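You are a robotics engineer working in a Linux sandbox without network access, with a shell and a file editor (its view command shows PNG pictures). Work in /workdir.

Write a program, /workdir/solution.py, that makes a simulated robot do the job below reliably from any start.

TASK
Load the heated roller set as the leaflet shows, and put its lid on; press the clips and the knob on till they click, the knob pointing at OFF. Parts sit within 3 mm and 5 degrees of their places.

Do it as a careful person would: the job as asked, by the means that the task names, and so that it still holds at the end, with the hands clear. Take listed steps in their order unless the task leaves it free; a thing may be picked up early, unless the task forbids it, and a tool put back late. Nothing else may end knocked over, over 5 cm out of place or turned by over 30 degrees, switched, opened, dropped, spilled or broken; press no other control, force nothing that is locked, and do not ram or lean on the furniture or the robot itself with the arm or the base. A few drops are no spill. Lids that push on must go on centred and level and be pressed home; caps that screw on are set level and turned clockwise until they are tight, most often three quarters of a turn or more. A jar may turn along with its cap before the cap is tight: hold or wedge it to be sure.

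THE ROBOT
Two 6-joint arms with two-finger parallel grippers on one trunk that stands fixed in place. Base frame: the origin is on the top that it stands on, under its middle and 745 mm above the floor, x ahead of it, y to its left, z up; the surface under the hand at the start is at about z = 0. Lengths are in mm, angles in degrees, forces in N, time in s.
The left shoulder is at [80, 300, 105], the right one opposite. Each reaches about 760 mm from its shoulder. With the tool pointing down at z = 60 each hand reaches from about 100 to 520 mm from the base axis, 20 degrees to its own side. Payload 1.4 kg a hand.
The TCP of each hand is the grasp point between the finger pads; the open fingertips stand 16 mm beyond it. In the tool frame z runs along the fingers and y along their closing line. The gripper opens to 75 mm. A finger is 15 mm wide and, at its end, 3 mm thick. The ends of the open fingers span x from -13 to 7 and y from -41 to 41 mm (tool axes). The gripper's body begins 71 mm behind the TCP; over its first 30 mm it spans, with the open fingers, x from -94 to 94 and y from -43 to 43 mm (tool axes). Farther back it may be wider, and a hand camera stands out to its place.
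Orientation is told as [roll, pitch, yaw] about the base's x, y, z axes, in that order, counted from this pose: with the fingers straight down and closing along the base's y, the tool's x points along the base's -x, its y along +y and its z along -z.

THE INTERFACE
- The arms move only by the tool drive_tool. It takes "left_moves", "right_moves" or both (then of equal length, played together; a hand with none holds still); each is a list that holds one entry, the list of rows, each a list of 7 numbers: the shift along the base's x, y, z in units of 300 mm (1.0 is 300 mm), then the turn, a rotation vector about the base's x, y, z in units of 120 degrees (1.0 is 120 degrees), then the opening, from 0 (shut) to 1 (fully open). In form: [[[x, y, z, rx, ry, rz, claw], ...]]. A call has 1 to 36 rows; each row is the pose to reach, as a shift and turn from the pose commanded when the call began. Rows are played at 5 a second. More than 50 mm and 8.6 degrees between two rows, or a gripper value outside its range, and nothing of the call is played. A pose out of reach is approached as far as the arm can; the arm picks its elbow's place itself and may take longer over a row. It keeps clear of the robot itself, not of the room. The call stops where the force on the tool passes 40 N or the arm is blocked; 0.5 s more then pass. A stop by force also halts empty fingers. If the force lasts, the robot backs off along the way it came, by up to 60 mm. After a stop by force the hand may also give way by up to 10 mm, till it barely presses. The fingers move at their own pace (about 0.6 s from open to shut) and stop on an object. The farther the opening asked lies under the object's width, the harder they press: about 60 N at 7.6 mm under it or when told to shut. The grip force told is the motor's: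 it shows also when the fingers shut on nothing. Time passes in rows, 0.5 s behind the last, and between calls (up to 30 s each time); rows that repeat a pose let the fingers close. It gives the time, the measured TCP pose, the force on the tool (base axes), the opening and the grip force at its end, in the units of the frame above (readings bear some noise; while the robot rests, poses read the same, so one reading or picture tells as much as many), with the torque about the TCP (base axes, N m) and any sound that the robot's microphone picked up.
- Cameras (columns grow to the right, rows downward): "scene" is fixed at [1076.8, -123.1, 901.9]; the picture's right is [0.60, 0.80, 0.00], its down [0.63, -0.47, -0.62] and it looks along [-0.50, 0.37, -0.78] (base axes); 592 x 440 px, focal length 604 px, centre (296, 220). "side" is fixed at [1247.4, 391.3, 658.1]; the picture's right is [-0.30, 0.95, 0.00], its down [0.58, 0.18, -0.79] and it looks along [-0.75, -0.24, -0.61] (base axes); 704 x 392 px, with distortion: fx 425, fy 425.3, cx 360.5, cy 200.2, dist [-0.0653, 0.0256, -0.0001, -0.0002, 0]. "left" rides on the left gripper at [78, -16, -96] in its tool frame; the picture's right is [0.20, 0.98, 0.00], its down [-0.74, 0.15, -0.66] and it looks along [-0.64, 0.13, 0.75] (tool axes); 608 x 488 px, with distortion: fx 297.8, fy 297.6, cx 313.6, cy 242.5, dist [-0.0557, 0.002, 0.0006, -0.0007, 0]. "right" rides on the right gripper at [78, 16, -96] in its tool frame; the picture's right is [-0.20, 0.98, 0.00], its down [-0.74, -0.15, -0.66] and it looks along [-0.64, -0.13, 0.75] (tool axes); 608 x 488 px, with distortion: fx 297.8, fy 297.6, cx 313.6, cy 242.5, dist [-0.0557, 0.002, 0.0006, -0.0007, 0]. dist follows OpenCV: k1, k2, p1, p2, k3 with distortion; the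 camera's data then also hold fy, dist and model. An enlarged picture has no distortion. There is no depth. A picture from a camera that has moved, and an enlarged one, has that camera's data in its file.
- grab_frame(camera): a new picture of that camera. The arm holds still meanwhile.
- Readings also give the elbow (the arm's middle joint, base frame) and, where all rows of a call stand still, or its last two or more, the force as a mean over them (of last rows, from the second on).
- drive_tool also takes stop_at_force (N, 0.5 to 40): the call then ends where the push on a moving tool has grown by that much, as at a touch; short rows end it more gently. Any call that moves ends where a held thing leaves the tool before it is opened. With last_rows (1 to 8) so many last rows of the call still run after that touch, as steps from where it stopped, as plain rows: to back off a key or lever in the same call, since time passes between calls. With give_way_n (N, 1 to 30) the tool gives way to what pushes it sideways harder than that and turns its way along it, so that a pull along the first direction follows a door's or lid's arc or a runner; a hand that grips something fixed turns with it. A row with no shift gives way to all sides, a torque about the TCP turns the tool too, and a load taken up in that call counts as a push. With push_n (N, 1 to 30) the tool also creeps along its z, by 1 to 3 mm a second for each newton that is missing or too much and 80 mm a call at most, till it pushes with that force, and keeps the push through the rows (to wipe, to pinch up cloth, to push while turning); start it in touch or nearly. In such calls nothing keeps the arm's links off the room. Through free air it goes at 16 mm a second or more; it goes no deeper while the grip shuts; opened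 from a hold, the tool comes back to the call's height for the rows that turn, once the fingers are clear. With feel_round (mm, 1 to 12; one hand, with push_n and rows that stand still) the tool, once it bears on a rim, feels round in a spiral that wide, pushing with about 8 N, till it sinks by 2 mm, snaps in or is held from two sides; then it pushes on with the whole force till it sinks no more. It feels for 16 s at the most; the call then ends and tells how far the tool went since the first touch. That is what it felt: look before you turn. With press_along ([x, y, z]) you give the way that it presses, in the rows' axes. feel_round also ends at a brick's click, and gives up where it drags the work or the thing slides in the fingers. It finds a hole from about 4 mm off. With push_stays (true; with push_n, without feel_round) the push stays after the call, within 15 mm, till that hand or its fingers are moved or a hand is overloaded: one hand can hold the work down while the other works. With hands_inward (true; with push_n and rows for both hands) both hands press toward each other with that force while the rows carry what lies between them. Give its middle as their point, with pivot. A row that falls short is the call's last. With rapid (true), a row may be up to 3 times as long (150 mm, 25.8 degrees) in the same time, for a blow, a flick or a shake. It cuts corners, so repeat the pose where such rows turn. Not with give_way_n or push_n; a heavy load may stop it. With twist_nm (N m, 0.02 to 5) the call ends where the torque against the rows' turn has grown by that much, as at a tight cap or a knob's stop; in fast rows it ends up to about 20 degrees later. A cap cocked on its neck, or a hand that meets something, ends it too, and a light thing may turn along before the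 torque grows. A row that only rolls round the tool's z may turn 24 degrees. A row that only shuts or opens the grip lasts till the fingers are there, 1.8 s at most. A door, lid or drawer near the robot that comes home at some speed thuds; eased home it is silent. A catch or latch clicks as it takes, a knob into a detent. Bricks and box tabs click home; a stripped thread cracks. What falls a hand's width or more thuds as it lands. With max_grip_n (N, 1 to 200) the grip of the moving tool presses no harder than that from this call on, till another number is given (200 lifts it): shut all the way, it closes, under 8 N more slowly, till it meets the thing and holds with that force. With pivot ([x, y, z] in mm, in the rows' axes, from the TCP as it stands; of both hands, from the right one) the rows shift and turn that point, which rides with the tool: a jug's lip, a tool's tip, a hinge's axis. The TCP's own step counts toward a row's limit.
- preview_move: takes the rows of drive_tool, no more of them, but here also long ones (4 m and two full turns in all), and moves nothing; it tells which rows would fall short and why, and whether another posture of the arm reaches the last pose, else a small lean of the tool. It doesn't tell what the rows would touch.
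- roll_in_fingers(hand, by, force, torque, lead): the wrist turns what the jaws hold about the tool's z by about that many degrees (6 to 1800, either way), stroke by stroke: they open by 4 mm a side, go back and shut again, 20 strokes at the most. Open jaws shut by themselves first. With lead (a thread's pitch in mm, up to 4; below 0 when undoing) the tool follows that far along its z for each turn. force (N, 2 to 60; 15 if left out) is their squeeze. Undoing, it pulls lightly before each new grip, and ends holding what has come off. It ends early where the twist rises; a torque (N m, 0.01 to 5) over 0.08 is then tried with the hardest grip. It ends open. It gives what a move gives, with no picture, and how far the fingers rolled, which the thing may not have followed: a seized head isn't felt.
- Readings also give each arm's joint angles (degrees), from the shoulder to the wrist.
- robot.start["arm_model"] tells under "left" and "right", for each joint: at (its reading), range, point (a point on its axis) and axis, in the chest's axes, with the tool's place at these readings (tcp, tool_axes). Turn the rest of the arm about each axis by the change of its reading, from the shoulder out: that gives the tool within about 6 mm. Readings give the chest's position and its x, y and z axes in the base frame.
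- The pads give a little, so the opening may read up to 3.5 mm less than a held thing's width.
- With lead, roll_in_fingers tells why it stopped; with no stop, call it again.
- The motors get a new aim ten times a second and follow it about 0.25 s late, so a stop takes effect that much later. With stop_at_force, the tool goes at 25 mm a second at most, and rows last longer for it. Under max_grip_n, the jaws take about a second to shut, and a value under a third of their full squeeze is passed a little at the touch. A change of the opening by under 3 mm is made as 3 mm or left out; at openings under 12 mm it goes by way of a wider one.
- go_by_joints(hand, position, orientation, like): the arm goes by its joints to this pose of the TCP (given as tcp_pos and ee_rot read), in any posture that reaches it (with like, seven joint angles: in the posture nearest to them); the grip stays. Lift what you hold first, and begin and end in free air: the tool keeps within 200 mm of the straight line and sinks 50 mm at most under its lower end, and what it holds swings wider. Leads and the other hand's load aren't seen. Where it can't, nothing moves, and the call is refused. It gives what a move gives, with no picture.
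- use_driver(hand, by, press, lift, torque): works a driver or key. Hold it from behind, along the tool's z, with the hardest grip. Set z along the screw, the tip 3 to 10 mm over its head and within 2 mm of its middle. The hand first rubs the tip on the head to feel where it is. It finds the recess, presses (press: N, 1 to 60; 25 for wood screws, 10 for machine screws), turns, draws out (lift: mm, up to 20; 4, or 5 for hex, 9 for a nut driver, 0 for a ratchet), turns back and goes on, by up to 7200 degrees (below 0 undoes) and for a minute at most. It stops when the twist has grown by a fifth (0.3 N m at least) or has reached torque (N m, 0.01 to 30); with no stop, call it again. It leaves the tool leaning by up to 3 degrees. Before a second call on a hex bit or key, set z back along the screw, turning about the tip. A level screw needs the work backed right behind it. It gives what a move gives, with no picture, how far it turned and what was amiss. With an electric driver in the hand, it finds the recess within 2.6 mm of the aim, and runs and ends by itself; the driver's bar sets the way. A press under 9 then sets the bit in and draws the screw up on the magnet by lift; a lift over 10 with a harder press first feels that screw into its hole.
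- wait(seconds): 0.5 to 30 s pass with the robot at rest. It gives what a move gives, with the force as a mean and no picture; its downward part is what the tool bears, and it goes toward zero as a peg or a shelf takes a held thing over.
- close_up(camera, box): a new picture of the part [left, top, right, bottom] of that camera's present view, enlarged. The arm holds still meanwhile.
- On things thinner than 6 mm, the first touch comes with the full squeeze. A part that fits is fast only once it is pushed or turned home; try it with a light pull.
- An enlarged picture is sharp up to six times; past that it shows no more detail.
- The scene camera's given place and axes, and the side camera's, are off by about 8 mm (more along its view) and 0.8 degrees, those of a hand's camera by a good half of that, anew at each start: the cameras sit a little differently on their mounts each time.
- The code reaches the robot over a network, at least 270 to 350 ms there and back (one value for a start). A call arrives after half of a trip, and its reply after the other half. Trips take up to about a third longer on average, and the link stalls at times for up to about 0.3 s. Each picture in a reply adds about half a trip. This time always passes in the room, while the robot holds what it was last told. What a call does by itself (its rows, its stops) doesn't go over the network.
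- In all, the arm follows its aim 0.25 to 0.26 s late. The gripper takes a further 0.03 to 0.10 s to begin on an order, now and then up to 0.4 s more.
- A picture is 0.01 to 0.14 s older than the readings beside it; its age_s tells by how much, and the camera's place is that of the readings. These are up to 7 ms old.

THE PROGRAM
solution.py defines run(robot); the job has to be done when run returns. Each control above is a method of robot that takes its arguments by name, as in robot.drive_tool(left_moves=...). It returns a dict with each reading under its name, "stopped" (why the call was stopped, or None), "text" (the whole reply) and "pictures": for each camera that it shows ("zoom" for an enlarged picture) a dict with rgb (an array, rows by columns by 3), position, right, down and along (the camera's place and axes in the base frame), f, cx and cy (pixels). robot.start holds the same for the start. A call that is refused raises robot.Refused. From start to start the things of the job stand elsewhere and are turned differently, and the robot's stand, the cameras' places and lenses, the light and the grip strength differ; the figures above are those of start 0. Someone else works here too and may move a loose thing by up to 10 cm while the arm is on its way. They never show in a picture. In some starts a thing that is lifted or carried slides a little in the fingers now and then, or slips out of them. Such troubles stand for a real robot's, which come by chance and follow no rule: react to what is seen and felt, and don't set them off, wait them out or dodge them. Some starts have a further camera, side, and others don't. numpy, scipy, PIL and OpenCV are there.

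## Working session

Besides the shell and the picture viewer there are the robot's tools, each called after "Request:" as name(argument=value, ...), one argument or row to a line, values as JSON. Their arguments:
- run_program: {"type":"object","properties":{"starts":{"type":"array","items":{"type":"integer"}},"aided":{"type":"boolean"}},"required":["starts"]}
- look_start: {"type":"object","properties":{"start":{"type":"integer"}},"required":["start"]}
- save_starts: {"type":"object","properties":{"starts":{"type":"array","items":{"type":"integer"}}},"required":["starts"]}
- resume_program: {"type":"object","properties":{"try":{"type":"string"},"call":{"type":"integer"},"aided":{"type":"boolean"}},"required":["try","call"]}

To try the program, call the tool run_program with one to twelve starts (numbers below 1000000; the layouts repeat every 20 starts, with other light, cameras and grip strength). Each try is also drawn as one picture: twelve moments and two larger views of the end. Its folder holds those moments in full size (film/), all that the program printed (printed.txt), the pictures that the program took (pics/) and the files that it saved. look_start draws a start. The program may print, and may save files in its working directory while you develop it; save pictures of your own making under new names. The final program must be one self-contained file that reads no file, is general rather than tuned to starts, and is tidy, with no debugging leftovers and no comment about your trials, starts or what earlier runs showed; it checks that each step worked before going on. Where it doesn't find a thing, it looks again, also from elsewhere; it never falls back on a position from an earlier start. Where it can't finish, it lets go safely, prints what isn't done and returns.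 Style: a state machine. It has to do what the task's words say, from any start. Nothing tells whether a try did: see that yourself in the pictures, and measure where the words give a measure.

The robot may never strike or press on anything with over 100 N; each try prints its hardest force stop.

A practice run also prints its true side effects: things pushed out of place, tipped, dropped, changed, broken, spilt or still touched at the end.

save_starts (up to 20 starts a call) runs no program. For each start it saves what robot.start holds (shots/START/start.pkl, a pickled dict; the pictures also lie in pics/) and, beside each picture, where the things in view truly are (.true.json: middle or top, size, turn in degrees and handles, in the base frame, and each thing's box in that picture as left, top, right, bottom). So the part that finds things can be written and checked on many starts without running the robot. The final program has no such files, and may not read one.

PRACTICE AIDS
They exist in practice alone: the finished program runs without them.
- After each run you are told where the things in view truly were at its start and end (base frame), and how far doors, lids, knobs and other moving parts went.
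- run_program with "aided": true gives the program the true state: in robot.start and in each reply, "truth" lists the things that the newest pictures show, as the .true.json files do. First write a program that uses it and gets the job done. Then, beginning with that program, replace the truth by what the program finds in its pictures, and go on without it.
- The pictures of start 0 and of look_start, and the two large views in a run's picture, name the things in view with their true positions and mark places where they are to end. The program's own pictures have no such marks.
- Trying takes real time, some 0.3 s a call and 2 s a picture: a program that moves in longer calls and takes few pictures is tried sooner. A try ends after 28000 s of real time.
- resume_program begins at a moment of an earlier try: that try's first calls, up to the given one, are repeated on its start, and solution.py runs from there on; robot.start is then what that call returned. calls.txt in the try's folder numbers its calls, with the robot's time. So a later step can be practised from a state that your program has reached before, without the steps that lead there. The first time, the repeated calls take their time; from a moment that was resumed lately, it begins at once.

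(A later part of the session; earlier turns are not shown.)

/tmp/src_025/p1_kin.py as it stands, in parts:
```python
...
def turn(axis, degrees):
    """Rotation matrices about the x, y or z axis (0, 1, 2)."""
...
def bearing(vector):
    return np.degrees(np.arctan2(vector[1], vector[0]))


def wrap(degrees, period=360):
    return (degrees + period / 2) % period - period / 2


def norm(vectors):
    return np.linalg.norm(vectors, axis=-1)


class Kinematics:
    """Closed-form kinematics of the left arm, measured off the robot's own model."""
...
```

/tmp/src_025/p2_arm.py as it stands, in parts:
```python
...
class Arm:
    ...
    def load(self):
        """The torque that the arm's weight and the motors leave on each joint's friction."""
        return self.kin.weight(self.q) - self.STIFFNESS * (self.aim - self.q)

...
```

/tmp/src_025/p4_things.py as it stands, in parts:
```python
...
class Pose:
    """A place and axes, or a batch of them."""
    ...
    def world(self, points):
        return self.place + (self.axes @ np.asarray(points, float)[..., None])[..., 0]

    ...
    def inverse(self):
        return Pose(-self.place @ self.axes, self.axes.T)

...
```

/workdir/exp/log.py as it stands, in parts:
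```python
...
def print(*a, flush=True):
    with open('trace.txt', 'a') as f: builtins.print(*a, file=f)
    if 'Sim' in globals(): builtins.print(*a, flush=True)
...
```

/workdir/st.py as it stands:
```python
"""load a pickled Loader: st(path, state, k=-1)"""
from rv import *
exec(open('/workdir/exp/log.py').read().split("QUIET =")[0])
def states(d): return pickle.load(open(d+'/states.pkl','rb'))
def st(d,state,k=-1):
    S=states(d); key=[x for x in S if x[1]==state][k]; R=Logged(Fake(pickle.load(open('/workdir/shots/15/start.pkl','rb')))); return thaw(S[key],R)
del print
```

```bash
cd /workdir && for s in 29 31; do echo "=== $s"; awk '/stretch/ && !f {f=1} f' runs/025_start$s/trace.txt | cut -c1-200 | head -70; done; ls runs/025_start29
```

```text
=== 29
[467 890s] stretch
stretch 30 84 -8 -5 1 -34.06263369661368 [10.9 76.8 24.2 -7.3 91.7  5.5]
[467 890s] move_heater
  look #469 due seen 102.0 0.8 1.9 at [493.1 117.1 136.3] lean 26 heading -2
STOPPED 478 stopped in row 7 (left hand): the arm was blocked; the commanded pose is now the measured one
lid: the arm was stopped: stopped in row 7 (left hand): the arm was blocked; the commanded pose is now the measured one
[479 918s] recover
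[481 922s] search
  look #485  seen 45.0 0.93 1.5 at [566.5 298.  214. ] lean 43 heading -34
[485 928s] choose
[485 928s] stretch
stretch 0 84 0 -5 1 -31.151850754457186 [11.5 76.8 24.2 -7.3 92.3 -2.5]
[485 928s] approach
  look #487   0.0 0.0 0.0 at [798.6 147.7 135.9] lean 83 heading -11
    fit lid [827.8 143.4   9. ] 0.50 0.73 moved [0. 0. 0.]
Traceback (most recent call last):
  File "solution.py", line 1782, in run
    robot = Logged(robot); traced(robot, Loader); Loader(robot).run()
                                                  ~~~~~~~~~~~~~~~~~^^
  File "solution.py", line 1278, in run
    state = state()
  File "solution.py", line 1750, in wrapped
    print('[%d %.0fs] %s' % (k, robot.time, name), flush=True); return f(self)
                                                                       ~^^^^^^
  File "solution.py", line 1498, in approach
    if not self.review(view) or rise and not self.locate(view, part):
           ~~~~~~~~~~~^^^^^^
  File "solution.py", line 1390, in review
    and self.locate(view, part) is False]
        ~~~~~~~~~~~^^^^^^^^^^^^
  File "solution.py", line 1377, in locate
    part.refine(view, foot)
    ~~~~~~~~~~~^^^^^^^^^^^^
  File "solution.py", line 686, in refine
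    return self.hunt(view, middle, 3 * cell, cell, min(self.TURN_STEP, 30) / 2.5)
           ~~~~~~~~~^^^^^^^^^^^^^^^^^^^^^^^^^^^^^^^^^^^^^^^^^^^^^^^^^^^^^^^^^^^^^
  File "solution.py", line 677, in hunt
    scores = view.votes(self.world_edges(view), shifts, 0.8 * cell)
  File "solution.py", line 345, in votes
    return (np.clip(drop, -0.5, 1) * self.sample(self.free, at)).mean(1)
                                     ~~~~~~~~~~~^^^^^^^^^^^^^^^
  File "solution.py", line 292, in sample
    values = cv2.remap(image, grid[..., 0], grid[..., 1], cv2.INTER_LINEAR)
cv2.error: OpenCV(4.12.0) /io/opencv/modules/imgproc/src/imgwarp.cpp:1703: error: (-215:Assertion failed) !_map1.empty() in function 'remap'


=== 31
[492 927s] stretch
lid: it is out of reach
[492 927s] recover
[494 932s] search
  look #496  seen 55.0 0.78 6.6 at [532.1 135.7 209.9] lean 44 heading -0
[496 936s] choose
[496 936s] stretch
lid: it is out of reach
[496 936s] recover
[498 940s] search
  look #500 due seen 80.0 0.86 2.3 at [561.8 299.1 210. ] lean 42 heading -35
[500 944s] choose
[500 944s] stretch
lid: it is out of reach
[500 944s] recover
[502 947s] search
  look #504  seen 48.0 0.83 3.3 at [546.8 224.9 222.3] lean 40 heading -20
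[504 950s] choose
[504 950s] stretch
lid: it is out of reach
[504 950s] recover
[506 954s] search
  look #508  seen 57.0 0.82 11.3 at [532.3 136.7 206.1] lean 44 heading -0
[508 957s] choose
[508 957s] stretch
lid: it is out of reach
[508 957s] recover
[510 960s] search
  look #512 due seen 79.0 0.81 3.5 at [561.6 296.1 210.3] lean 42 heading -35
[512 964s] choose
[512 964s] stretch
lid: it is out of reach
[512 964s] recover
[514 968s] search
  look #516  seen 48.0 0.81 3.1 at [545.2 223.8 222.5] lean 40 heading -20
[516 970s] choose
[516 970s] stretch
lid: it is out of reach
calls.txt
film
film.png
log.pkl
pics
printed.txt
solution.py
states.pkl
trace.txt
```

```bash
cd /workdir && for s in 35 37 39; do echo "=== $s"; awk '/stretch/ && !f {f=1} f' runs/025_start$s/trace.txt | cut -c1-170 | head -90; done
```

```text
=== 35
[440 845s] stretch
stretch 30 84 0 -7 3 -34.851322868502905 [10.3 76.5 24.4 -7.2 92.6 -1. ]
[440 845s] move_heater
  look #442 due seen 100.0 0.84 1.6 at [499.4 130.1 139.1] lean 27 heading -2
  look #456 due seen 91.0 0.9 0.5 at [491.5 136.4 155.4] lean 23 heading -26
[456 882s] choose
[456 882s] stretch
stretch 0 84 0 -7 3 -31.126753091633248 [10.3 76.6 24.  -6.9 92.6 -1. ]
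[456 882s] approach
  look #458   0.0 0.0 0.0 at [800.6 163.2 158.6] lean 85 heading -10
    fit lid [831.6 157.9   9. ] 0.00 1.00 moved [0. 0. 0.]
  look #460   0.0 0.0 0.0 at [622.2 204.4  82.7] lean 80 heading -83
[460 896s] grasp
STOPPED 461 stopped in row 7 (left hand): the force on the tool passed its limit at 40 N (the readings are from after the stop); the commanded pose is now the measured on
lid: the arm was stopped: stopped in row 7 (left hand): the force on the tool passed its limit at 40 N (the readings are from after the stop); the commanded pose is now t
[461 899s] recover
[463 904s] search
  look #467  seen 36.0 0.94 1.6 at [533.6 140.2 206.3] lean 44 heading 0
    fit lid [818.9 165.1   9. ] 0.37 1.67 moved [0. 0. 0.]
[467 913s] choose
[467 913s] stretch
stretch 0 84 -8 1 1 -21.364612568956435 [ 9.2 76.2 26.2 -8.7 92.1  6.9]
[467 913s] approach
  look #469   0.0 0.0 0.0 at [803.5 171.  134.3] lean 83 heading -10
lid: things are not where they were
[469 919s] recover
[471 924s] search
  look #473  seen 52.0 0.88 1.3 at [559.8 295.7 212.9] lean 42 heading -36
  look #475 due seen 117.0 0.94 2.2 at [576.1 331.3 117.2] lean 40 heading -56
  look #477  seen 62.0 0.82 3.6 at [470.5 292.1 110.3] lean 20 heading -84
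  look #479  seen 55.0 0.98 1.7 at [416.8  86.4 132.8] lean 31 heading -70
  look #481  seen 46.0 0.98 2.5 at [321.8 131.3 146.5] lean 10 heading -97
  look #483 due seen 94.0 0.8 3.3 at [311.4 260.1 147. ] lean 10 heading -96
  look #485   0.0 0.0 0.0 at [238.4 131.7 146.8] lean 10 heading -116
  look #487   9.0 0.0 0.0 at [240.4 263.5 146.3] lean 10 heading -115
lid: none was found
[487 977s] recover
[489 984s] search
  look #491  seen 41.0 1.0 0.3 at [545.1 228.8 219.5] lean 40 heading -20
[491 989s] choose
[491 989s] stretch
stretch 10 82 0 5 3 -9.760393779247472 [10.  75.4 25.7 -5.3 92.7 -1. ]
[491 989s] move_heater
  look #493 due seen 99.0 0.89 4.6 at [471.3 130.8 137.8] lean 26 heading -1
  look #506 due seen 84.0 0.96 0.2 at [461.5 139.1 154.5] lean 22 heading -25
[506 1029s] choose
[506 1029s] stretch
stretch 0 82 0 5 3 -7.109059682912109 [10.  75.2 26.  -5.4 92.7 -1.1]
[506 1029s] approach
  look #508   0.0 0.0 0.0 at [798.5 170.1 135.8] lean 81 heading -10
lid: things are not where they were
[508 1037s] recover
[510 1041s] search
  look #512  seen 34.0 1.0 1.6 at [530.9 141.3 206.7] lean 44 heading 0
  look #514 due seen 71.0 0.86 4.5 at [552.7 294.9 118.1] lean 42 heading -20
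  look #516 due seen 88.0 0.81 1.9 at [434.4 293.7 137.6] lean 21 heading -35
  look #518  seen 33.0 0.85 9.3 at [374.6  50.5 122.6] lean 40 heading -20
  look #520  seen 39.0 0.64 7.5 at [299.7 113.6 143. ] lean 11 heading -36
  look #522  seen 51.0 0.8 2.0 at [293.5 242.  147. ] lean 12 heading -33
  look #524  seen 41.0 0.8 2.7 at [215.8 120.6 146.4] lean 12 heading -55
  look #526   0.0 0.0 0.0 at [215.8 250.3 146.9] lean 12 heading -53
lid: none was found
[526 1089s] recover
[528 1096s] search
  look #530  seen 50.0 0.96 1.8 at [562.6 297.1 210.4] lean 42 heading -35
[530 1100s] choose
[530 1100s] stretch
stretch 0 82 0 3 1 -10.72827865451626 [10.  75.8 24.8 -4.8 92.6 -1.1]
[530 1100s] approach
  look #532   0.0 0.0 0.0 at [797.3 168.8 134.4] lean 80 heading -10
lid: things are not where they were
[532 1115s] recover
[534 1120s] search
  look #536  seen 37.0 0.95 0.3 at [542.2 228.9 224.3] lean 40 heading -20
  look #538 due seen 95.0 0.82 4.0 at [574.5 307.4 126.3] lean 29 heading -42
  look #540  seen 55.0 0.87 2.5 at [460.6 295.2 146.4] lean 10 heading -68
  look #542 due seen 89.0 0.92 1.3 at [400.   63.4 135.6] lean 29 heading -41
  look #544 due seen 86.0 0.91 1.8 at [317.  105.4 145.6] lean 0 heading 3
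  look #546  seen 49.0 0.86 2.8 at [307.2 237.2 148.5] lean 1 heading -17
  look #548  seen 26.0 0.88 1.2 at [226.2 108.4 148.5] lean 1 heading -74
  look #550  seen 66.0 0.86 1.5 at [227.  240.4 147.7] lean 1 heading -18
lid: none was found
=== 37
[446 837s] stretch
stretch 36 84 -8 -7 1 -38.702776732728296 [ 8.4 76.3 25.2 -6.9 89.1  7.1]
[446 837s] move_heater
  look #448 due seen 100.0 0.85 3.7 at [507.2 141.7 134.6] lean 26 heading -0
STOPPED 458 stopped in row 6 (left hand): the arm was blocked; the commanded pose is now the measured one
lid: the arm was stopped: stopped in row 6 (left hand): the arm was blocked; the commanded pose is now the measured one
[459 868s] recover
[461 871s] search
  look #465  seen 37.0 0.76 0.5 at [536.3 141.8 203.3] lean 44 heading 0
[465 877s] choose
[465 877s] stretch
stretch 0 84 -8 -7 1 -34.431290391948195 [ 8.4 76.  25.8 -7.1 89.2  7.1]
[465 877s] approach
  look #467   0.0 0.0 0.0 at [804.5 186.7 163.2] lean 85 heading -9
  look #469   0.0 0.0 0.0 at [799.9 192.9  96.7] lean 83 heading -13
[469 886s] grasp
lid: the fingers did not close on it
[472 892s] recover
[474 897s] search
  look #476  seen 50.0 0.92 4.0 at [557.7 298.  214.5] lean 42 heading -35
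[476 901s] choose
[476 901s] stretch
stretch 0 84 -8 -3 1 -27.56719575855412 [ 8.5 76.4 25.5 -7.3 89.2  7.1]
[476 901s] approach
  look #478   0.0 0.0 0.0 at [805.  181.4 164. ] lean 86 heading -9
  look #480   0.0 0.0 0.0 at [812.2 188.4 110.2] lean 85 heading -14
[480 910s] grasp
lid: the fingers did not close on it
[484 918s] recover
[486 923s] search
  look #488  seen 34.0 0.97 1.0 at [541.7 230.4 221.1] lean 39 heading -21
[488 926s] choose
[488 926s] stretch
stretch 0 84 0 -1 1 -17.453755227044656 [ 8.8 75.6 26.4 -7.3 89.7 -0.9]
[488 926s] approach
  look #490   0.0 0.0 0.0 at [803.7 182.8 151.2] lean 84 heading -9
  look #492   0.0 0.0 0.0 at [812.2 185.  108.4] lean 84 heading -18
[492 936s] grasp
[496 944s] carry
[496 944s] set_down
  look #504   10.0 0.0 0.0 at [429.1 159.  275.8] lean 40 heading -18
    fit lid [545.5 140.4 114.5] 0.39 2.03 moved [0. 0. 0.]
[504 963s] choose
[504 963s] approach
  look #506   0.0 0.0 0.0 at [547.5 139.5 247.4] lean 57 heading 20
  look #508   0.0 0.0 0.0 at [545.3 142.5 205.6] lean 56 heading 35
[508 970s] grasp
[511 976s] carry
  look #513   0.0 0.0 0.0 at [520.7 212.  240.7] lean 57 heading -71
    fit lid [522.7 211.9 147.7] 0.00 0.25 moved [0. 0. 0.]
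    fit lid [522.7 211.9 147.7] 0.00 0.25 moved [0. 0. 0.]
[513 984s] align
  look #515   0.0 0.0 0.0 at [543.2 141.5 214.6] lean 56 heading -72
    fit lid [542.5 141.4 121.6] 0.00 0.25 moved [0. 0. 0.]
    fit lid [542.5 141.4 121.6] 0.00 0.25 moved [0. 0. 0.]
  look #519   0.0 0.0 0.0 at [542.9 145.5 162. ] lean 57 heading -72
    fit lid [543.1 145.   69. ] 0.00 0.25 moved [0. 0. 0.]
    fit lid [543.1 145.   69. ] 0.00 0.25 moved [0. 0. 0.]
[522 1000s] insert
inserted [ 1.5 -0.9  8.7] -2.0
[525 1007s] align
  look #527   0.0 0.0 0.0 at [541.5 142.7 223.3] lean 57 heading -72
    fit lid [542.2 142.3 130.3] 0.00 0.25 moved [0. 0. 0.]
    fit lid [542.2 142.3 130.3] 0.00 0.25 moved [0. 0. 0.]
  look #531   0.0 0.0 0.0 at [541.9 146.9 160.9] lean 57 heading -72
    fit lid [542.1 146.5  67.9] 0.00 0.25 moved [0. 0. 0.]
    fit lid [542.1 146.5  67.9] 0.00 0.25 moved [0. 0. 0.]
[534 1022s] insert
inserted [ 1.1 -4.   8.6] -2.0
[537 1029s] align
  look #539   0.0 0.0 0.0 at [542.  141.5 219.9] lean 56 heading -72
    fit lid [541.8 141.3 126.9] 0.00 0.25 moved [0. 0. 0.]
    fit lid [541.8 141.3 126.9] 0.00 0.25 moved [0. 0. 0.]
  look #543   0.0 0.0 0.0 at [543.4 143.2 159.8] lean 57 heading -72
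    fit lid [543.  142.6  66.8] 0.00 0.25 moved [0. 0. 0.]
    fit lid [543.  142.6  66.8] 0.00 0.25 moved [0. 0. 0.]
[546 1044s] insert
inserted [-0.6 -2.4  8.5] -2.0
[549 1052s] align
  look #551   0.0 0.0 0.0 at [543.5 144.7 217.2] lean 56 heading -72
    fit lid [542.7 144.5 124.2] 0.00 0.25 moved [0. 0. 0.]
    fit lid [542.7 144.5 124.2] 0.00 0.25 moved [0. 0. 0.]
  look #553   0.0 0.0 0.0 at [542.4 145.1 162.6] lean 57 heading -72
    fit lid [542.6 144.   69.6] 0.00 0.25 moved [0. 0. 0.]
    fit lid [542.6 144.   69.6] 0.00 0.25 moved [0. 0. 0.]
[557 1065s] insert
inserted [-0.7  1.2  8. ] -2.0
lid: it did not go on
[560 1072s] recover
[561 1074s] carry
=== 39
[463 869s] stretch
stretch 20 86 -8 -1 1 -28.71412715668708 [  8.5  77.3  25.2 -10.3  89.6   5.2]
[463 869s] move_heater
  look #465 due seen 88.0 0.92 4.2 at [502.3 140.3 135.6] lean 26 heading -0
  look #480 due seen 83.0 0.92 0.5 at [493.4 147.2 154.7] lean 22 heading -25
[480 907s] choose
[480 907s] stretch
stretch 0 86 -8 -1 1 -25.427854046298666 [  8.5  77.1  25.7 -10.5  89.6   5.2]
[480 907s] approach
  look #482   0.0 0.0 0.0 at [809.4 180.2 132.7] lean 85 heading -9
lid: things are not where they were
[482 914s] recover
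[484 918s] search
  look #486  seen 50.0 0.98 0.5 at [557.1 295.6 209.3] lean 41 heading -36
[486 922s] choose
[486 922s] stretch
stretch 10 82 0 3 3 -13.531471030337224 [ 9.  76.7 23.5 -3.9 90.3 -2.8]
[486 922s] move_heater
  look #488 due seen 87.0 0.85 4.5 at [482.9 144.1 134.8] lean 26 heading 0
  look #501 due seen 84.0 0.95 0.2 at [473.3 150.4 156.5] lean 23 heading -25
[501 962s] choose
[501 962s] stretch
stretch 0 82 0 3 3 -11.062317097990267 [ 9.  76.6 23.8 -4.1 90.3 -2.8]
[501 962s] approach
  look #503   0.0 0.0 0.0 at [801.9 182.8 162.5] lean 84 heading -9
  look #505   0.0 0.0 0.0 at [807.4 180.9 101. ] lean 82 heading -17
[505 972s] grasp
[509 981s] carry
[509 981s] set_down
  look #516   11.0 0.0 0.0 at [435.7 153.3 268.3] lean 39 heading -19
    fit lid [554.9 135.3 113.4] 0.50 1.92 moved [0. 0. 0.]
[516 998s] choose
[516 998s] approach
  look #518   0.0 0.0 0.0 at [555.6 135.4 240.4] lean 60 heading 20
  look #520   0.0 0.0 0.0 at [553.3 139.5 199.1] lean 58 heading 28
[520 1006s] grasp
[523 1012s] carry
  look #525   0.0 0.0 0.0 at [525.6 214.2 233.5] lean 60 heading -70
    fit lid [525.8 214.  140.4] 0.00 0.25 moved [0. 0. 0.]
    fit lid [525.8 214.  140.4] 0.00 0.25 moved [0. 0. 0.]
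[525 1019s] align
  look #527   0.0 0.0 0.0 at [553.  143.9 212.3] lean 60 heading -70
    fit lid [552.  144.  119.2] 0.00 0.25 moved [0. 0. 0.]
    fit lid [552.  144.  119.2] 0.00 0.25 moved [0. 0. 0.]
  look #529   0.0 0.0 0.0 at [549.4 142.4 157.3] lean 60 heading -71
    fit lid [548.1 142.2  64.2] 0.00 0.25 moved [0. 0. 0.]
    fit lid [548.1 142.2  64.2] 0.00 0.25 moved [0. 0. 0.]
[531 1030s] insert
inserted [2.6 0.6 9.7] -2.0
[534 1037s] align
  look #536   0.0 0.0 0.0 at [551.1 144.4 225.3] lean 61 heading -70
    fit lid [552.4 143.9 132.2] 0.00 0.25 moved [0. 0. 0.]
    fit lid [552.4 143.9 132.2] 0.00 0.25 moved [0. 0. 0.]
  look #540   0.0 0.0 0.0 at [550.3 144.8 158.5] lean 60 heading -70
    fit lid [550.5 145.   65.4] 0.00 0.25 moved [0. 0. 0.]
    fit lid [550.5 145.   65.4] 0.00 0.25 moved [0. 0. 0.]
[542 1051s] insert
inserted [-1.6 -1.   8.1] -2.0
[545 1058s] align
  look #547   0.0 0.0 0.0 at [549.5 140.8 220.3] lean 60 heading -70
    fit lid [549.3 140.4 127.2] 0.00 0.25 moved [0. 0. 0.]
    fit lid [549.3 140.4 127.2] 0.00 0.25 moved [0. 0. 0.]
  look #551   0.0 0.0 0.0 at [549.1 142.3 159.7] lean 60 heading -71
    fit lid [548.2 142.1  66.6] 0.00 0.25 moved [0. 0. 0.]
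    fit lid [548.2 142.1  66.6] 0.00 0.25 moved [0. 0. 0.]
[555 1075s] insert
inserted [ 1.9 -1.3  9.1] -2.0
[558 1082s] align
  look #560   0.0 0.0 0.0 at [552.1 144.3 220.5] lean 61 heading -70
    fit lid [551.9 143.6 127.3] 0.00 0.25 moved [0. 0. 0.]
    fit lid [551.9 143.6 127.3] 0.00 0.25 moved [0. 0. 0.]
  look #563   0.0 0.0 0.0 at [552.1 144.5 160.5] lean 61 heading -70
    fit lid [551.8 143.6  67.3] 0.00 0.25 moved [0. 0. 0.]
    fit lid [551.8 143.6  67.3] 0.00 0.25 moved [0. 0. 0.]
[565 1094s] insert
inserted [2.3 1.1 7.6] -2.0
lid: it did not go on
[568 1101s] recover
[569 1103s] carry
  look #571   0.0 0.0 0.0 at [521.  214.4 241.1] lean 61 heading -70
    fit lid [521.8 213.8 148. ] 0.00 0.25 moved [0. 0. 0.]
    fit lid [521.8 213.8 148. ] 0.00 0.25 moved [0. 0. 0.]
[571 1106s] align
  look #573   0.0 0.0 0.0 at [548.7 141.5 221.2] lean 60 heading -70
    fit lid [549.4 141.5 128. ] 0.00 0.25 moved [0. 0. 0.]
    fit lid [549.4 141.5 128. ] 0.00 0.25 moved [0. 0. 0.]
  look #576   0.0 0.0 0.0 at [550.3 143.5 160.7] lean 61 heading -70
    fit lid [550.1 143.   67.6] 0.00 0.25 moved [0. 0. 0.]
    fit lid [550.1 143.   67.6] 0.00 0.25 moved [0. 0. 0.]
[577 1117s] insert
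```

View /workdir/runs/025_start39/film.png

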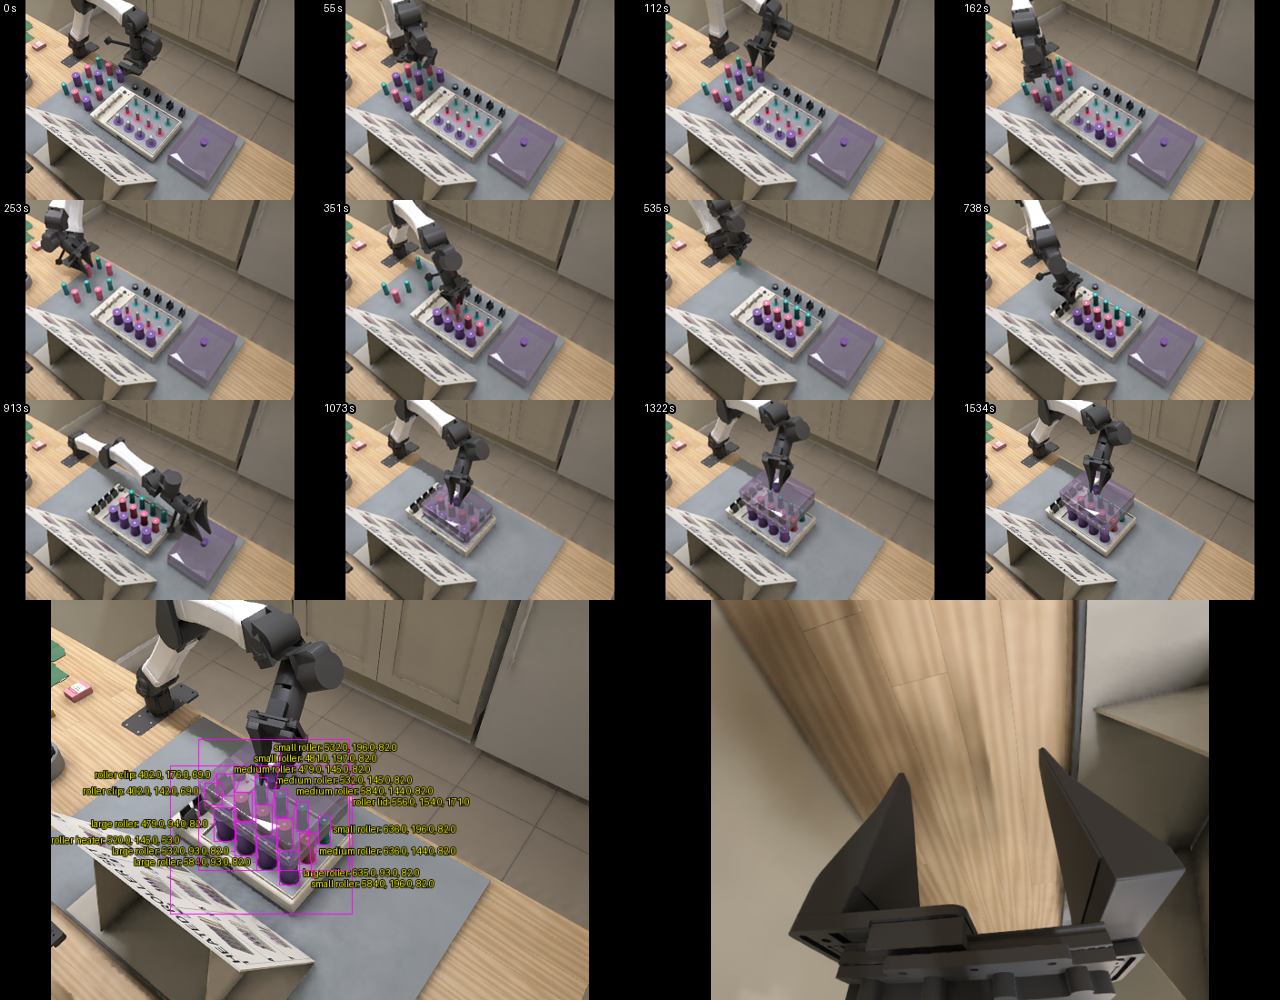

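```bash
cd /workdir && cat runs/025_start39/printed.txt | tail -30 | cut -c1-400; python3 rv.py 3 488 025_start39:503,505,516,518,520,525,527,529,540
```

```text
t 1533.5 troubles ['large r: things are not where they were', 'lid: things are not where they were', 'lid: it did not go on', 'lid: it did not go on', 'lid: it did not go on', 'lid: it did not go on', 'lid: it did not go on', 'lid: it did not go on']
```

View /workdir/v/a.png

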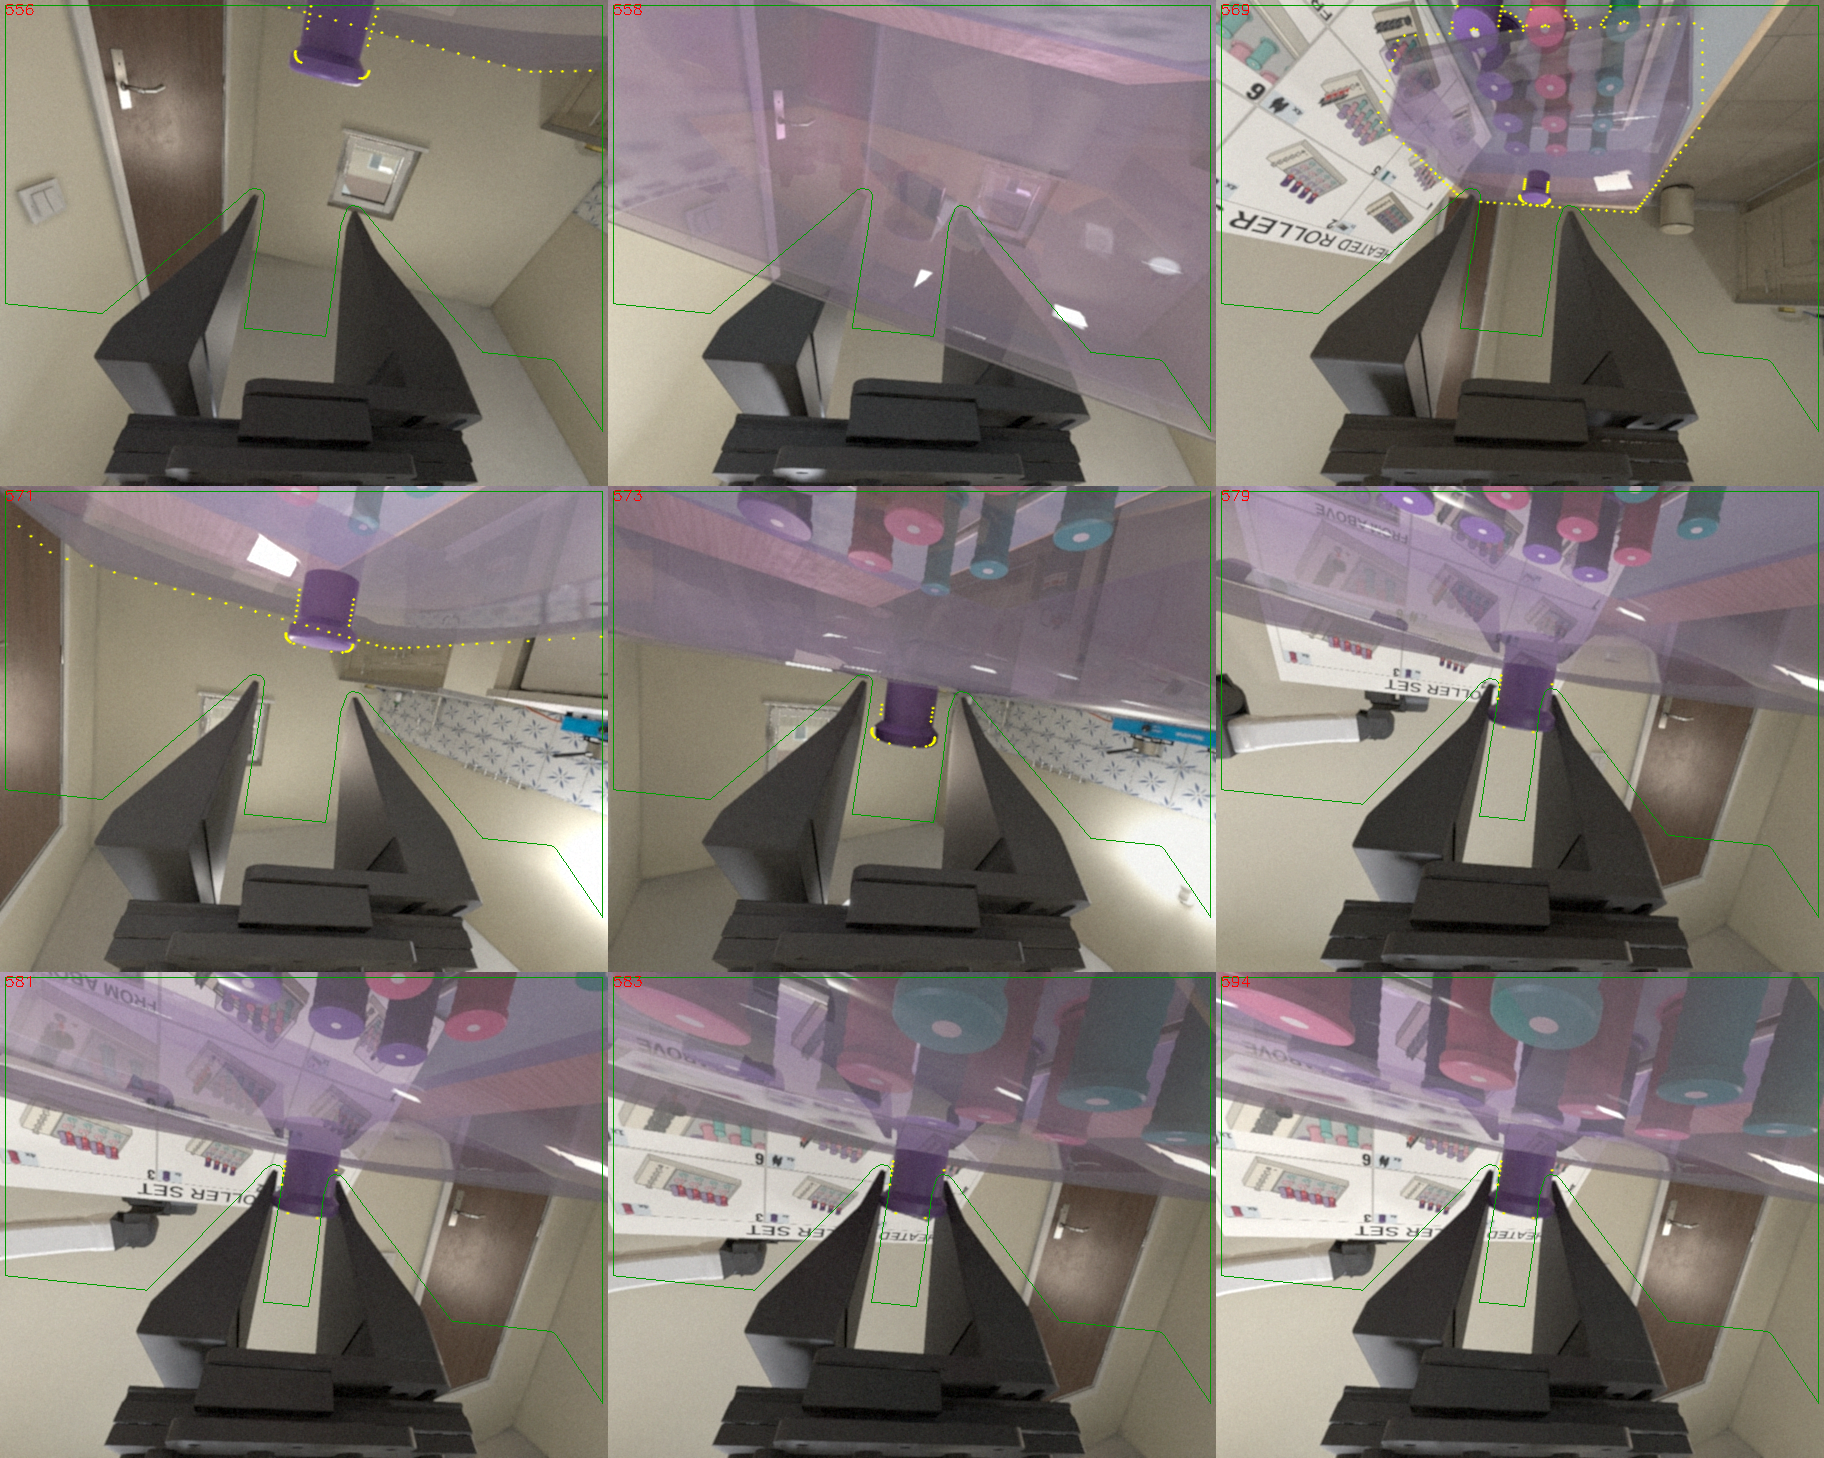

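```bash
cd /workdir && cat > tr.py <<'E'
import sys,re
run=sys.argv[1]; a,b=int(sys.argv[2]),int(sys.argv[3]); on=False
for l in open(f'runs/{run}/trace.txt'):
    m=re.match(r'\[(\d+) ',l) or re.match(r'\s+look #(\d+)',l)
    if m: on=a<=int(m[1])<=b
    if on: print(l.rstrip()[:150])
E
for s in 28 29 30 31 32 33 34 35 36 37 38 39; do echo "== $s"; grep -B1 -E '^(large|medium|small|clip|knob|lid)[a-z ]*: |^STOPPED|thud|pop' runs/025_start$s/trace.txt | grep -E '^(large|medium|small|clip|knob|lid)[a-z ]*: |^STOPPED|thud|pop' | cut -c1-90 | uniq -c | head -12; grep -A1 -E '^(large|medium|small|clip|knob)[a-z ]*: ' runs/025_start$s/trace.txt | grep '^\[' | cut -d' ' -f1 | tr '\n' ' '; echo; done
```

```text
== 28
      1 large roller: the heater's rings were not seen well enough
      9 clip: none is within reach
[16 [268 [272 [314 [318 [322 [326 [330 [334 
== 29
      1 clip: things are not where they were
      1 STOPPED 478 stopped in row 7 (left hand): the arm was blocked; the commanded pose is now t
      1 lid: the arm was stopped: stopped in row 7 (left hand): the arm was blocked; the commanded
[334 
== 30
      1 small roller: it did not go on
      1 clip: it is not on its seat
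      3 clip: none was found
      1 clip: none is within reach
      3 clip: none was found
[287 [398 [543 [561 [579 [583 [601 [619 
== 31
      1 STOPPED 459 stopped in row 3 (left hand): the arm was blocked; the commanded pose is now t
      7 lid: it is out of reach

== 32
      1 medium roller: the fingers did not close on it
      1 medium roller: it is not on its seat
      1 medium roller: the fingers did not close on it
      1 STOPPED 244 stopped in row 10 (left hand): the force on the tool passed its limit at 63 N 
      1 medium roller: the arm was stopped: stopped in row 10 (left hand): the force on the tool p
      1 medium roller: it is not on its seat
      1 medium roller: things are not where they were
      2 medium roller: none was found
[129 [207 [233 [244 [291 [311 [329 
== 33
      1 medium roller: it is not between the fingers as it should be
      2 medium roller: it is not on its seat
      3 medium roller: none was found
      1 SOUND 299 thud, thud
      1 medium roller: none was found
[176 [195 [240 [258 [276 [294 
== 34
      1 medium roller: things are not where they were
      6 medium roller: row 1 steps farther than a row can; nothing moved
[148 [149 [150 [151 [152 [153 
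== 35
      1 STOPPED 461 stopped in row 7 (left hand): the force on the tool passed its limit at 40 N (
      1 lid: the arm was stopped: stopped in row 7 (left hand): the force on the tool passed its l
      1 lid: things are not where they were
      1 lid: none was found
      1 lid: things are not where they were
      1 lid: none was found
      1 lid: things are not where they were
      1 lid: none was found

== 36
      1 STOPPED 77 stopped in row 6 (left hand): the held thing left the tool; the commanded pose 
      1 large roller: the arm was stopped: stopped in row 6 (left hand): the held thing left the t
      1 STOPPED 359 stopped in row 4 (left hand): the arm was blocked (hand on something outside);
      1 clip: it did not click
      3 clip: it did not go on
      1 SOUND 554 pop
      1 clip: it did not go on
      1 SOUND 596 pop, pop
      1 clip: it did not go on
      1 clip: it is not between the fingers as it should be
[77 [360 [433 [481 [529 [577 [625 
== 37
      1 STOPPED 458 stopped in row 6 (left hand): the arm was blocked; the commanded pose is now t
      1 lid: the arm was stopped: stopped in row 6 (left hand): the arm was blocked; the commanded
      2 lid: the fingers did not close on it
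      4 lid: it did not go on

== 38
      1 medium roller: it is not on its seat
      6 medium roller: none was found
[206 [224 [242 [260 [278 [296 
== 39
      1 large roller: things are not where they were
      1 lid: things are not where they were
      6 lid: it did not go on
[72 
```

```bash
cd /workdir && cat > lidr.py <<'E'
from st import *
for s in range(28,40):
    L=pickle.load(open(f'runs/025_start{s}/log.pkl','rb')); kin=Kinematics(L[0]); T=L[0]['truth']
    lid=[t for t in T if 'lid' in t['name']]; h=[t for t in T if 'heater' in t['name']]
    print(s,'base',kin.base,'sh',kin.shoulder,'heater',h and (h[0]['centre'],h[0]['yaw']),'lid',lid and (lid[0]['centre'],lid[0]['yaw'], round(norm((lid[0]['centre']-kin.base)[:2]),1)))
print(kin.links,kin.bend,kin.tool,kin.limits)
E
python3 lidr.py; ls shots
```

```text
28 base [ 59.9 299.9   0. ] sh [ 20.   -0.  104.9] heater ([547.0, 131.0, 53.0], 179.0) lid ([823.0, 166.0, 57.0], -91.0, 774.8)
29 base [ 60.  300.1   0. ] sh [ 20.    0.  104.9] heater ([544.0, 128.0, 53.0], 179.0) lid ([819.0, 163.0, 57.0], -91.0, 771.3)
30 base [ 59.8 300.    0. ] sh [ 20.  -0. 105.] heater ([554.0, 125.0, 53.0], -179.0) lid ([828.0, 169.0, 57.0], -89.0, 779.3)
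31 base [ 60.1 299.9   0. ] sh [ 20.   -0.  104.9] heater ([552.0, 132.0, 53.0], 178.0) lid ([828.0, 164.0, 57.0], -92.0, 779.8)
32 base [ 59.8 300.    0. ] sh [ 20.   -0.  105.1] heater ([548.0, 119.0, 53.0], -179.0) lid ([823.0, 162.0, 57.0], -89.0, 775.6)
33 base [ 60. 300.   0.] sh [ 20.    0.  104.7] heater ([550.0, 142.0, 53.0], 180.0) lid ([825.0, 182.0, 57.0], -90.0, 774.0)
34 base [ 60.1 299.9   0. ] sh [ 20.   0. 105.] heater ([550.0, 142.0, 53.0], 180.0) lid ([825.0, 182.0, 57.0], -90.0, 773.9)
35 base [ 60.1 300.1   0. ] sh [ 20.   -0.  104.9] heater ([550.0, 142.0, 53.0], 180.0) lid ([825.0, 182.0, 57.0], -90.0, 774.0)
36 base [ 60.1 299.8   0. ] sh [ 20.  -0. 105.] heater ([550.0, 142.0, 53.0], 180.0) lid ([825.0, 182.0, 57.0], -90.0, 773.9)
37 base [ 59.8 300.    0. ] sh [ 20.   0. 105.] heater ([550.0, 142.0, 53.0], 180.0) lid ([825.0, 182.0, 57.0], -90.0, 774.2)
38 base [ 60.1 300.1   0. ] sh [ 20.    0.  105.2] heater ([550.0, 142.0, 53.0], 180.0) lid ([825.0, 182.0, 57.0], -90.0, 774.0)
39 base [ 60. 300.   0.] sh [ 20.   0. 105.] heater ([550.0, 142.0, 53.0], 180.0) lid ([825.0, 182.0, 57.0], -90.0, 774.0)
[264.  252.3  74. ] -13.749276343522354 [ 44.   -0.  166.2] [[-148.   173. ]
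 [ -88.   118. ]
 [  16.7  175. ]
 [ -88.    88. ]
 [   2.   178. ]
 [-118.   118. ]]
0
1
10
11
12
13
14
15
16
17
18
19
2
3
4
5
6
7
8
9
```

```bash
cd /workdir && cat > lidr.py <<'E'
from st import *
for s in range(28,40):
    L=pickle.load(open(f'runs/025_start{s}/log.pkl','rb')); kin=Kinematics(L[0]); T=L[0]['truth']
    lid=[t for t in T if 'lid' in t['name']][0]; h=[t for t in T if 'heater' in t['name']][0]
    X_=[l for l in L[:130] if 'x' in l]; l=X_[-1]; x=l['x']; H=Pose([*x[33:35],0],turn(2,x[35])); HT=Pose(np.array(h['centre'])*[1,1,0],turn(2,h['yaw']+180))
    G=H@HT.inverse()
    le=[t for t in l['things'] if t[0]=='Lid']
    lt=G.world(np.array(lid['centre'])*[1,1,0])
    print(s,'H est',x[33:36],'dr %.1f'%(norm(H.place-kin.base)-norm(HT.place-kin.base)),'dbear %.2f'%(bearing(H.place-kin.base)-bearing(HT.place-kin.base)),'dyaw %.2f'%wrap(x[35]-h['yaw']-180),'lid by heater r %.1f'%norm(lt-kin.base),'est-that',le and le[0][2]-lt,'off',x[:6],'stand',x[30:33])
E
python3 lidr.py
```

```text
28 H est [521.1 150.5  -0.3] dr -30.7 dbear 1.18 dyaw 0.68 lid by heater r 745.1 est-that [ 23.5 -26.    6. ] off [-0.   0.  -0.4  1.5 -0.6  2.3] stand [ 0.1 -0.6 -3.6]
29 H est [534.1 117.   -1.6] dr -5.5 dbear -1.55 dyaw -0.57 lid by heater r 764.4 est-that [3.6 0.7 6.5] off [-0.   0.  -0.1  1.5 -2.3  2.6] stand [ 0.1 -0.4 -1. ]
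30 H est [552.7 116.1  -0. ] dr 1.8 dbear -0.96 dyaw -1.03 lid by heater r 781.2 est-that [3.6 3.1 5.5] off [-0.   0.3  0.5 -1.3 -2.2  0.1] stand [ 0.3 -1.   0.3]
31 H est [560.8 130.3  -1.7] dr 8.9 dbear 0.13 dyaw 0.35 lid by heater r 788.3 est-that [ 5.7 -0.5  7.5] off [ 0.   0.2 -0.2 -2.5  0.4  2.8] stand [ 0.  -0.6 -0.1]
32 H est [548.1 117.7   0.7] dr 0.5 dbear -0.13 dyaw -0.26 lid by heater r 776.3 est-that [] off [ 0.   0.2  0.1 -0.5 -0.   0.2] stand [ 0.1 -0.8 -1.2]
33 H est [566.3 122.8  -0.2] dr 21.6 dbear -1.42 dyaw -0.18 lid by heater r 793.5 est-that [-20.6  18.9   5.6] off [ 0.   0.4 -0.   1.4 -0.1  0.8] stand [ 0.1 -0.9 -2.1]
34 H est [562.9 149.9   1. ] dr 10.0 dbear 1.26 dyaw 1.00 lid by heater r 784.2 est-that [10.2 -1.3  6.5] off [ 0.   0.5 -0.5 -2.7  1.4 -2.4] stand [ 0.2 -0.6  1.4]
35 H est [538.6 129.5  -0.8] dr -6.8 dbear -1.73 dyaw -0.76 lid by heater r 765.9 est-that [ 6.4 -0.5  6.8] off [ 0.   0.2 -0.2  1.8 -2.7  1.4] stand [ 0.3 -0.9 -4.4]
36 H est [557.7 142.5   0.3] dr 7.1 dbear 0.31 dyaw 0.26 lid by heater r 781.0 est-that [6.6 0.5 7.3] off [ 0.  -0.1  0.5 -2.4  0.9  3.7] stand [-0.  -0.7  0.8]
37 H est [545.5 141.8   0.2] dr -4.2 dbear -0.18 dyaw 0.24 lid by heater r 769.5 est-that [ 4.  -1.5  6. ] off [ 0.   0.2 -0.7  1.4  0.2  1.1] stand [ 0.1 -0.5 -4.2]
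38 H est [544.  145.7   0.3] dr -6.9 dbear 0.19 dyaw 0.30 lid by heater r 767.0 est-that [ 5.5 -0.2  5.9] off [-0.  -0.1  0.5  0.6  1.  -2.4] stand [ 0.  -0.7 -1.6]
39 H est [545.  139.3   0.1] dr -3.9 dbear -0.46 dyaw 0.08 lid by heater r 769.4 est-that [ 5.3 -2.   5.1] off [ 0.   0.3  0.1  0.8 -0.3  3.1] stand [ 0.2 -0.8 -0.2]
```

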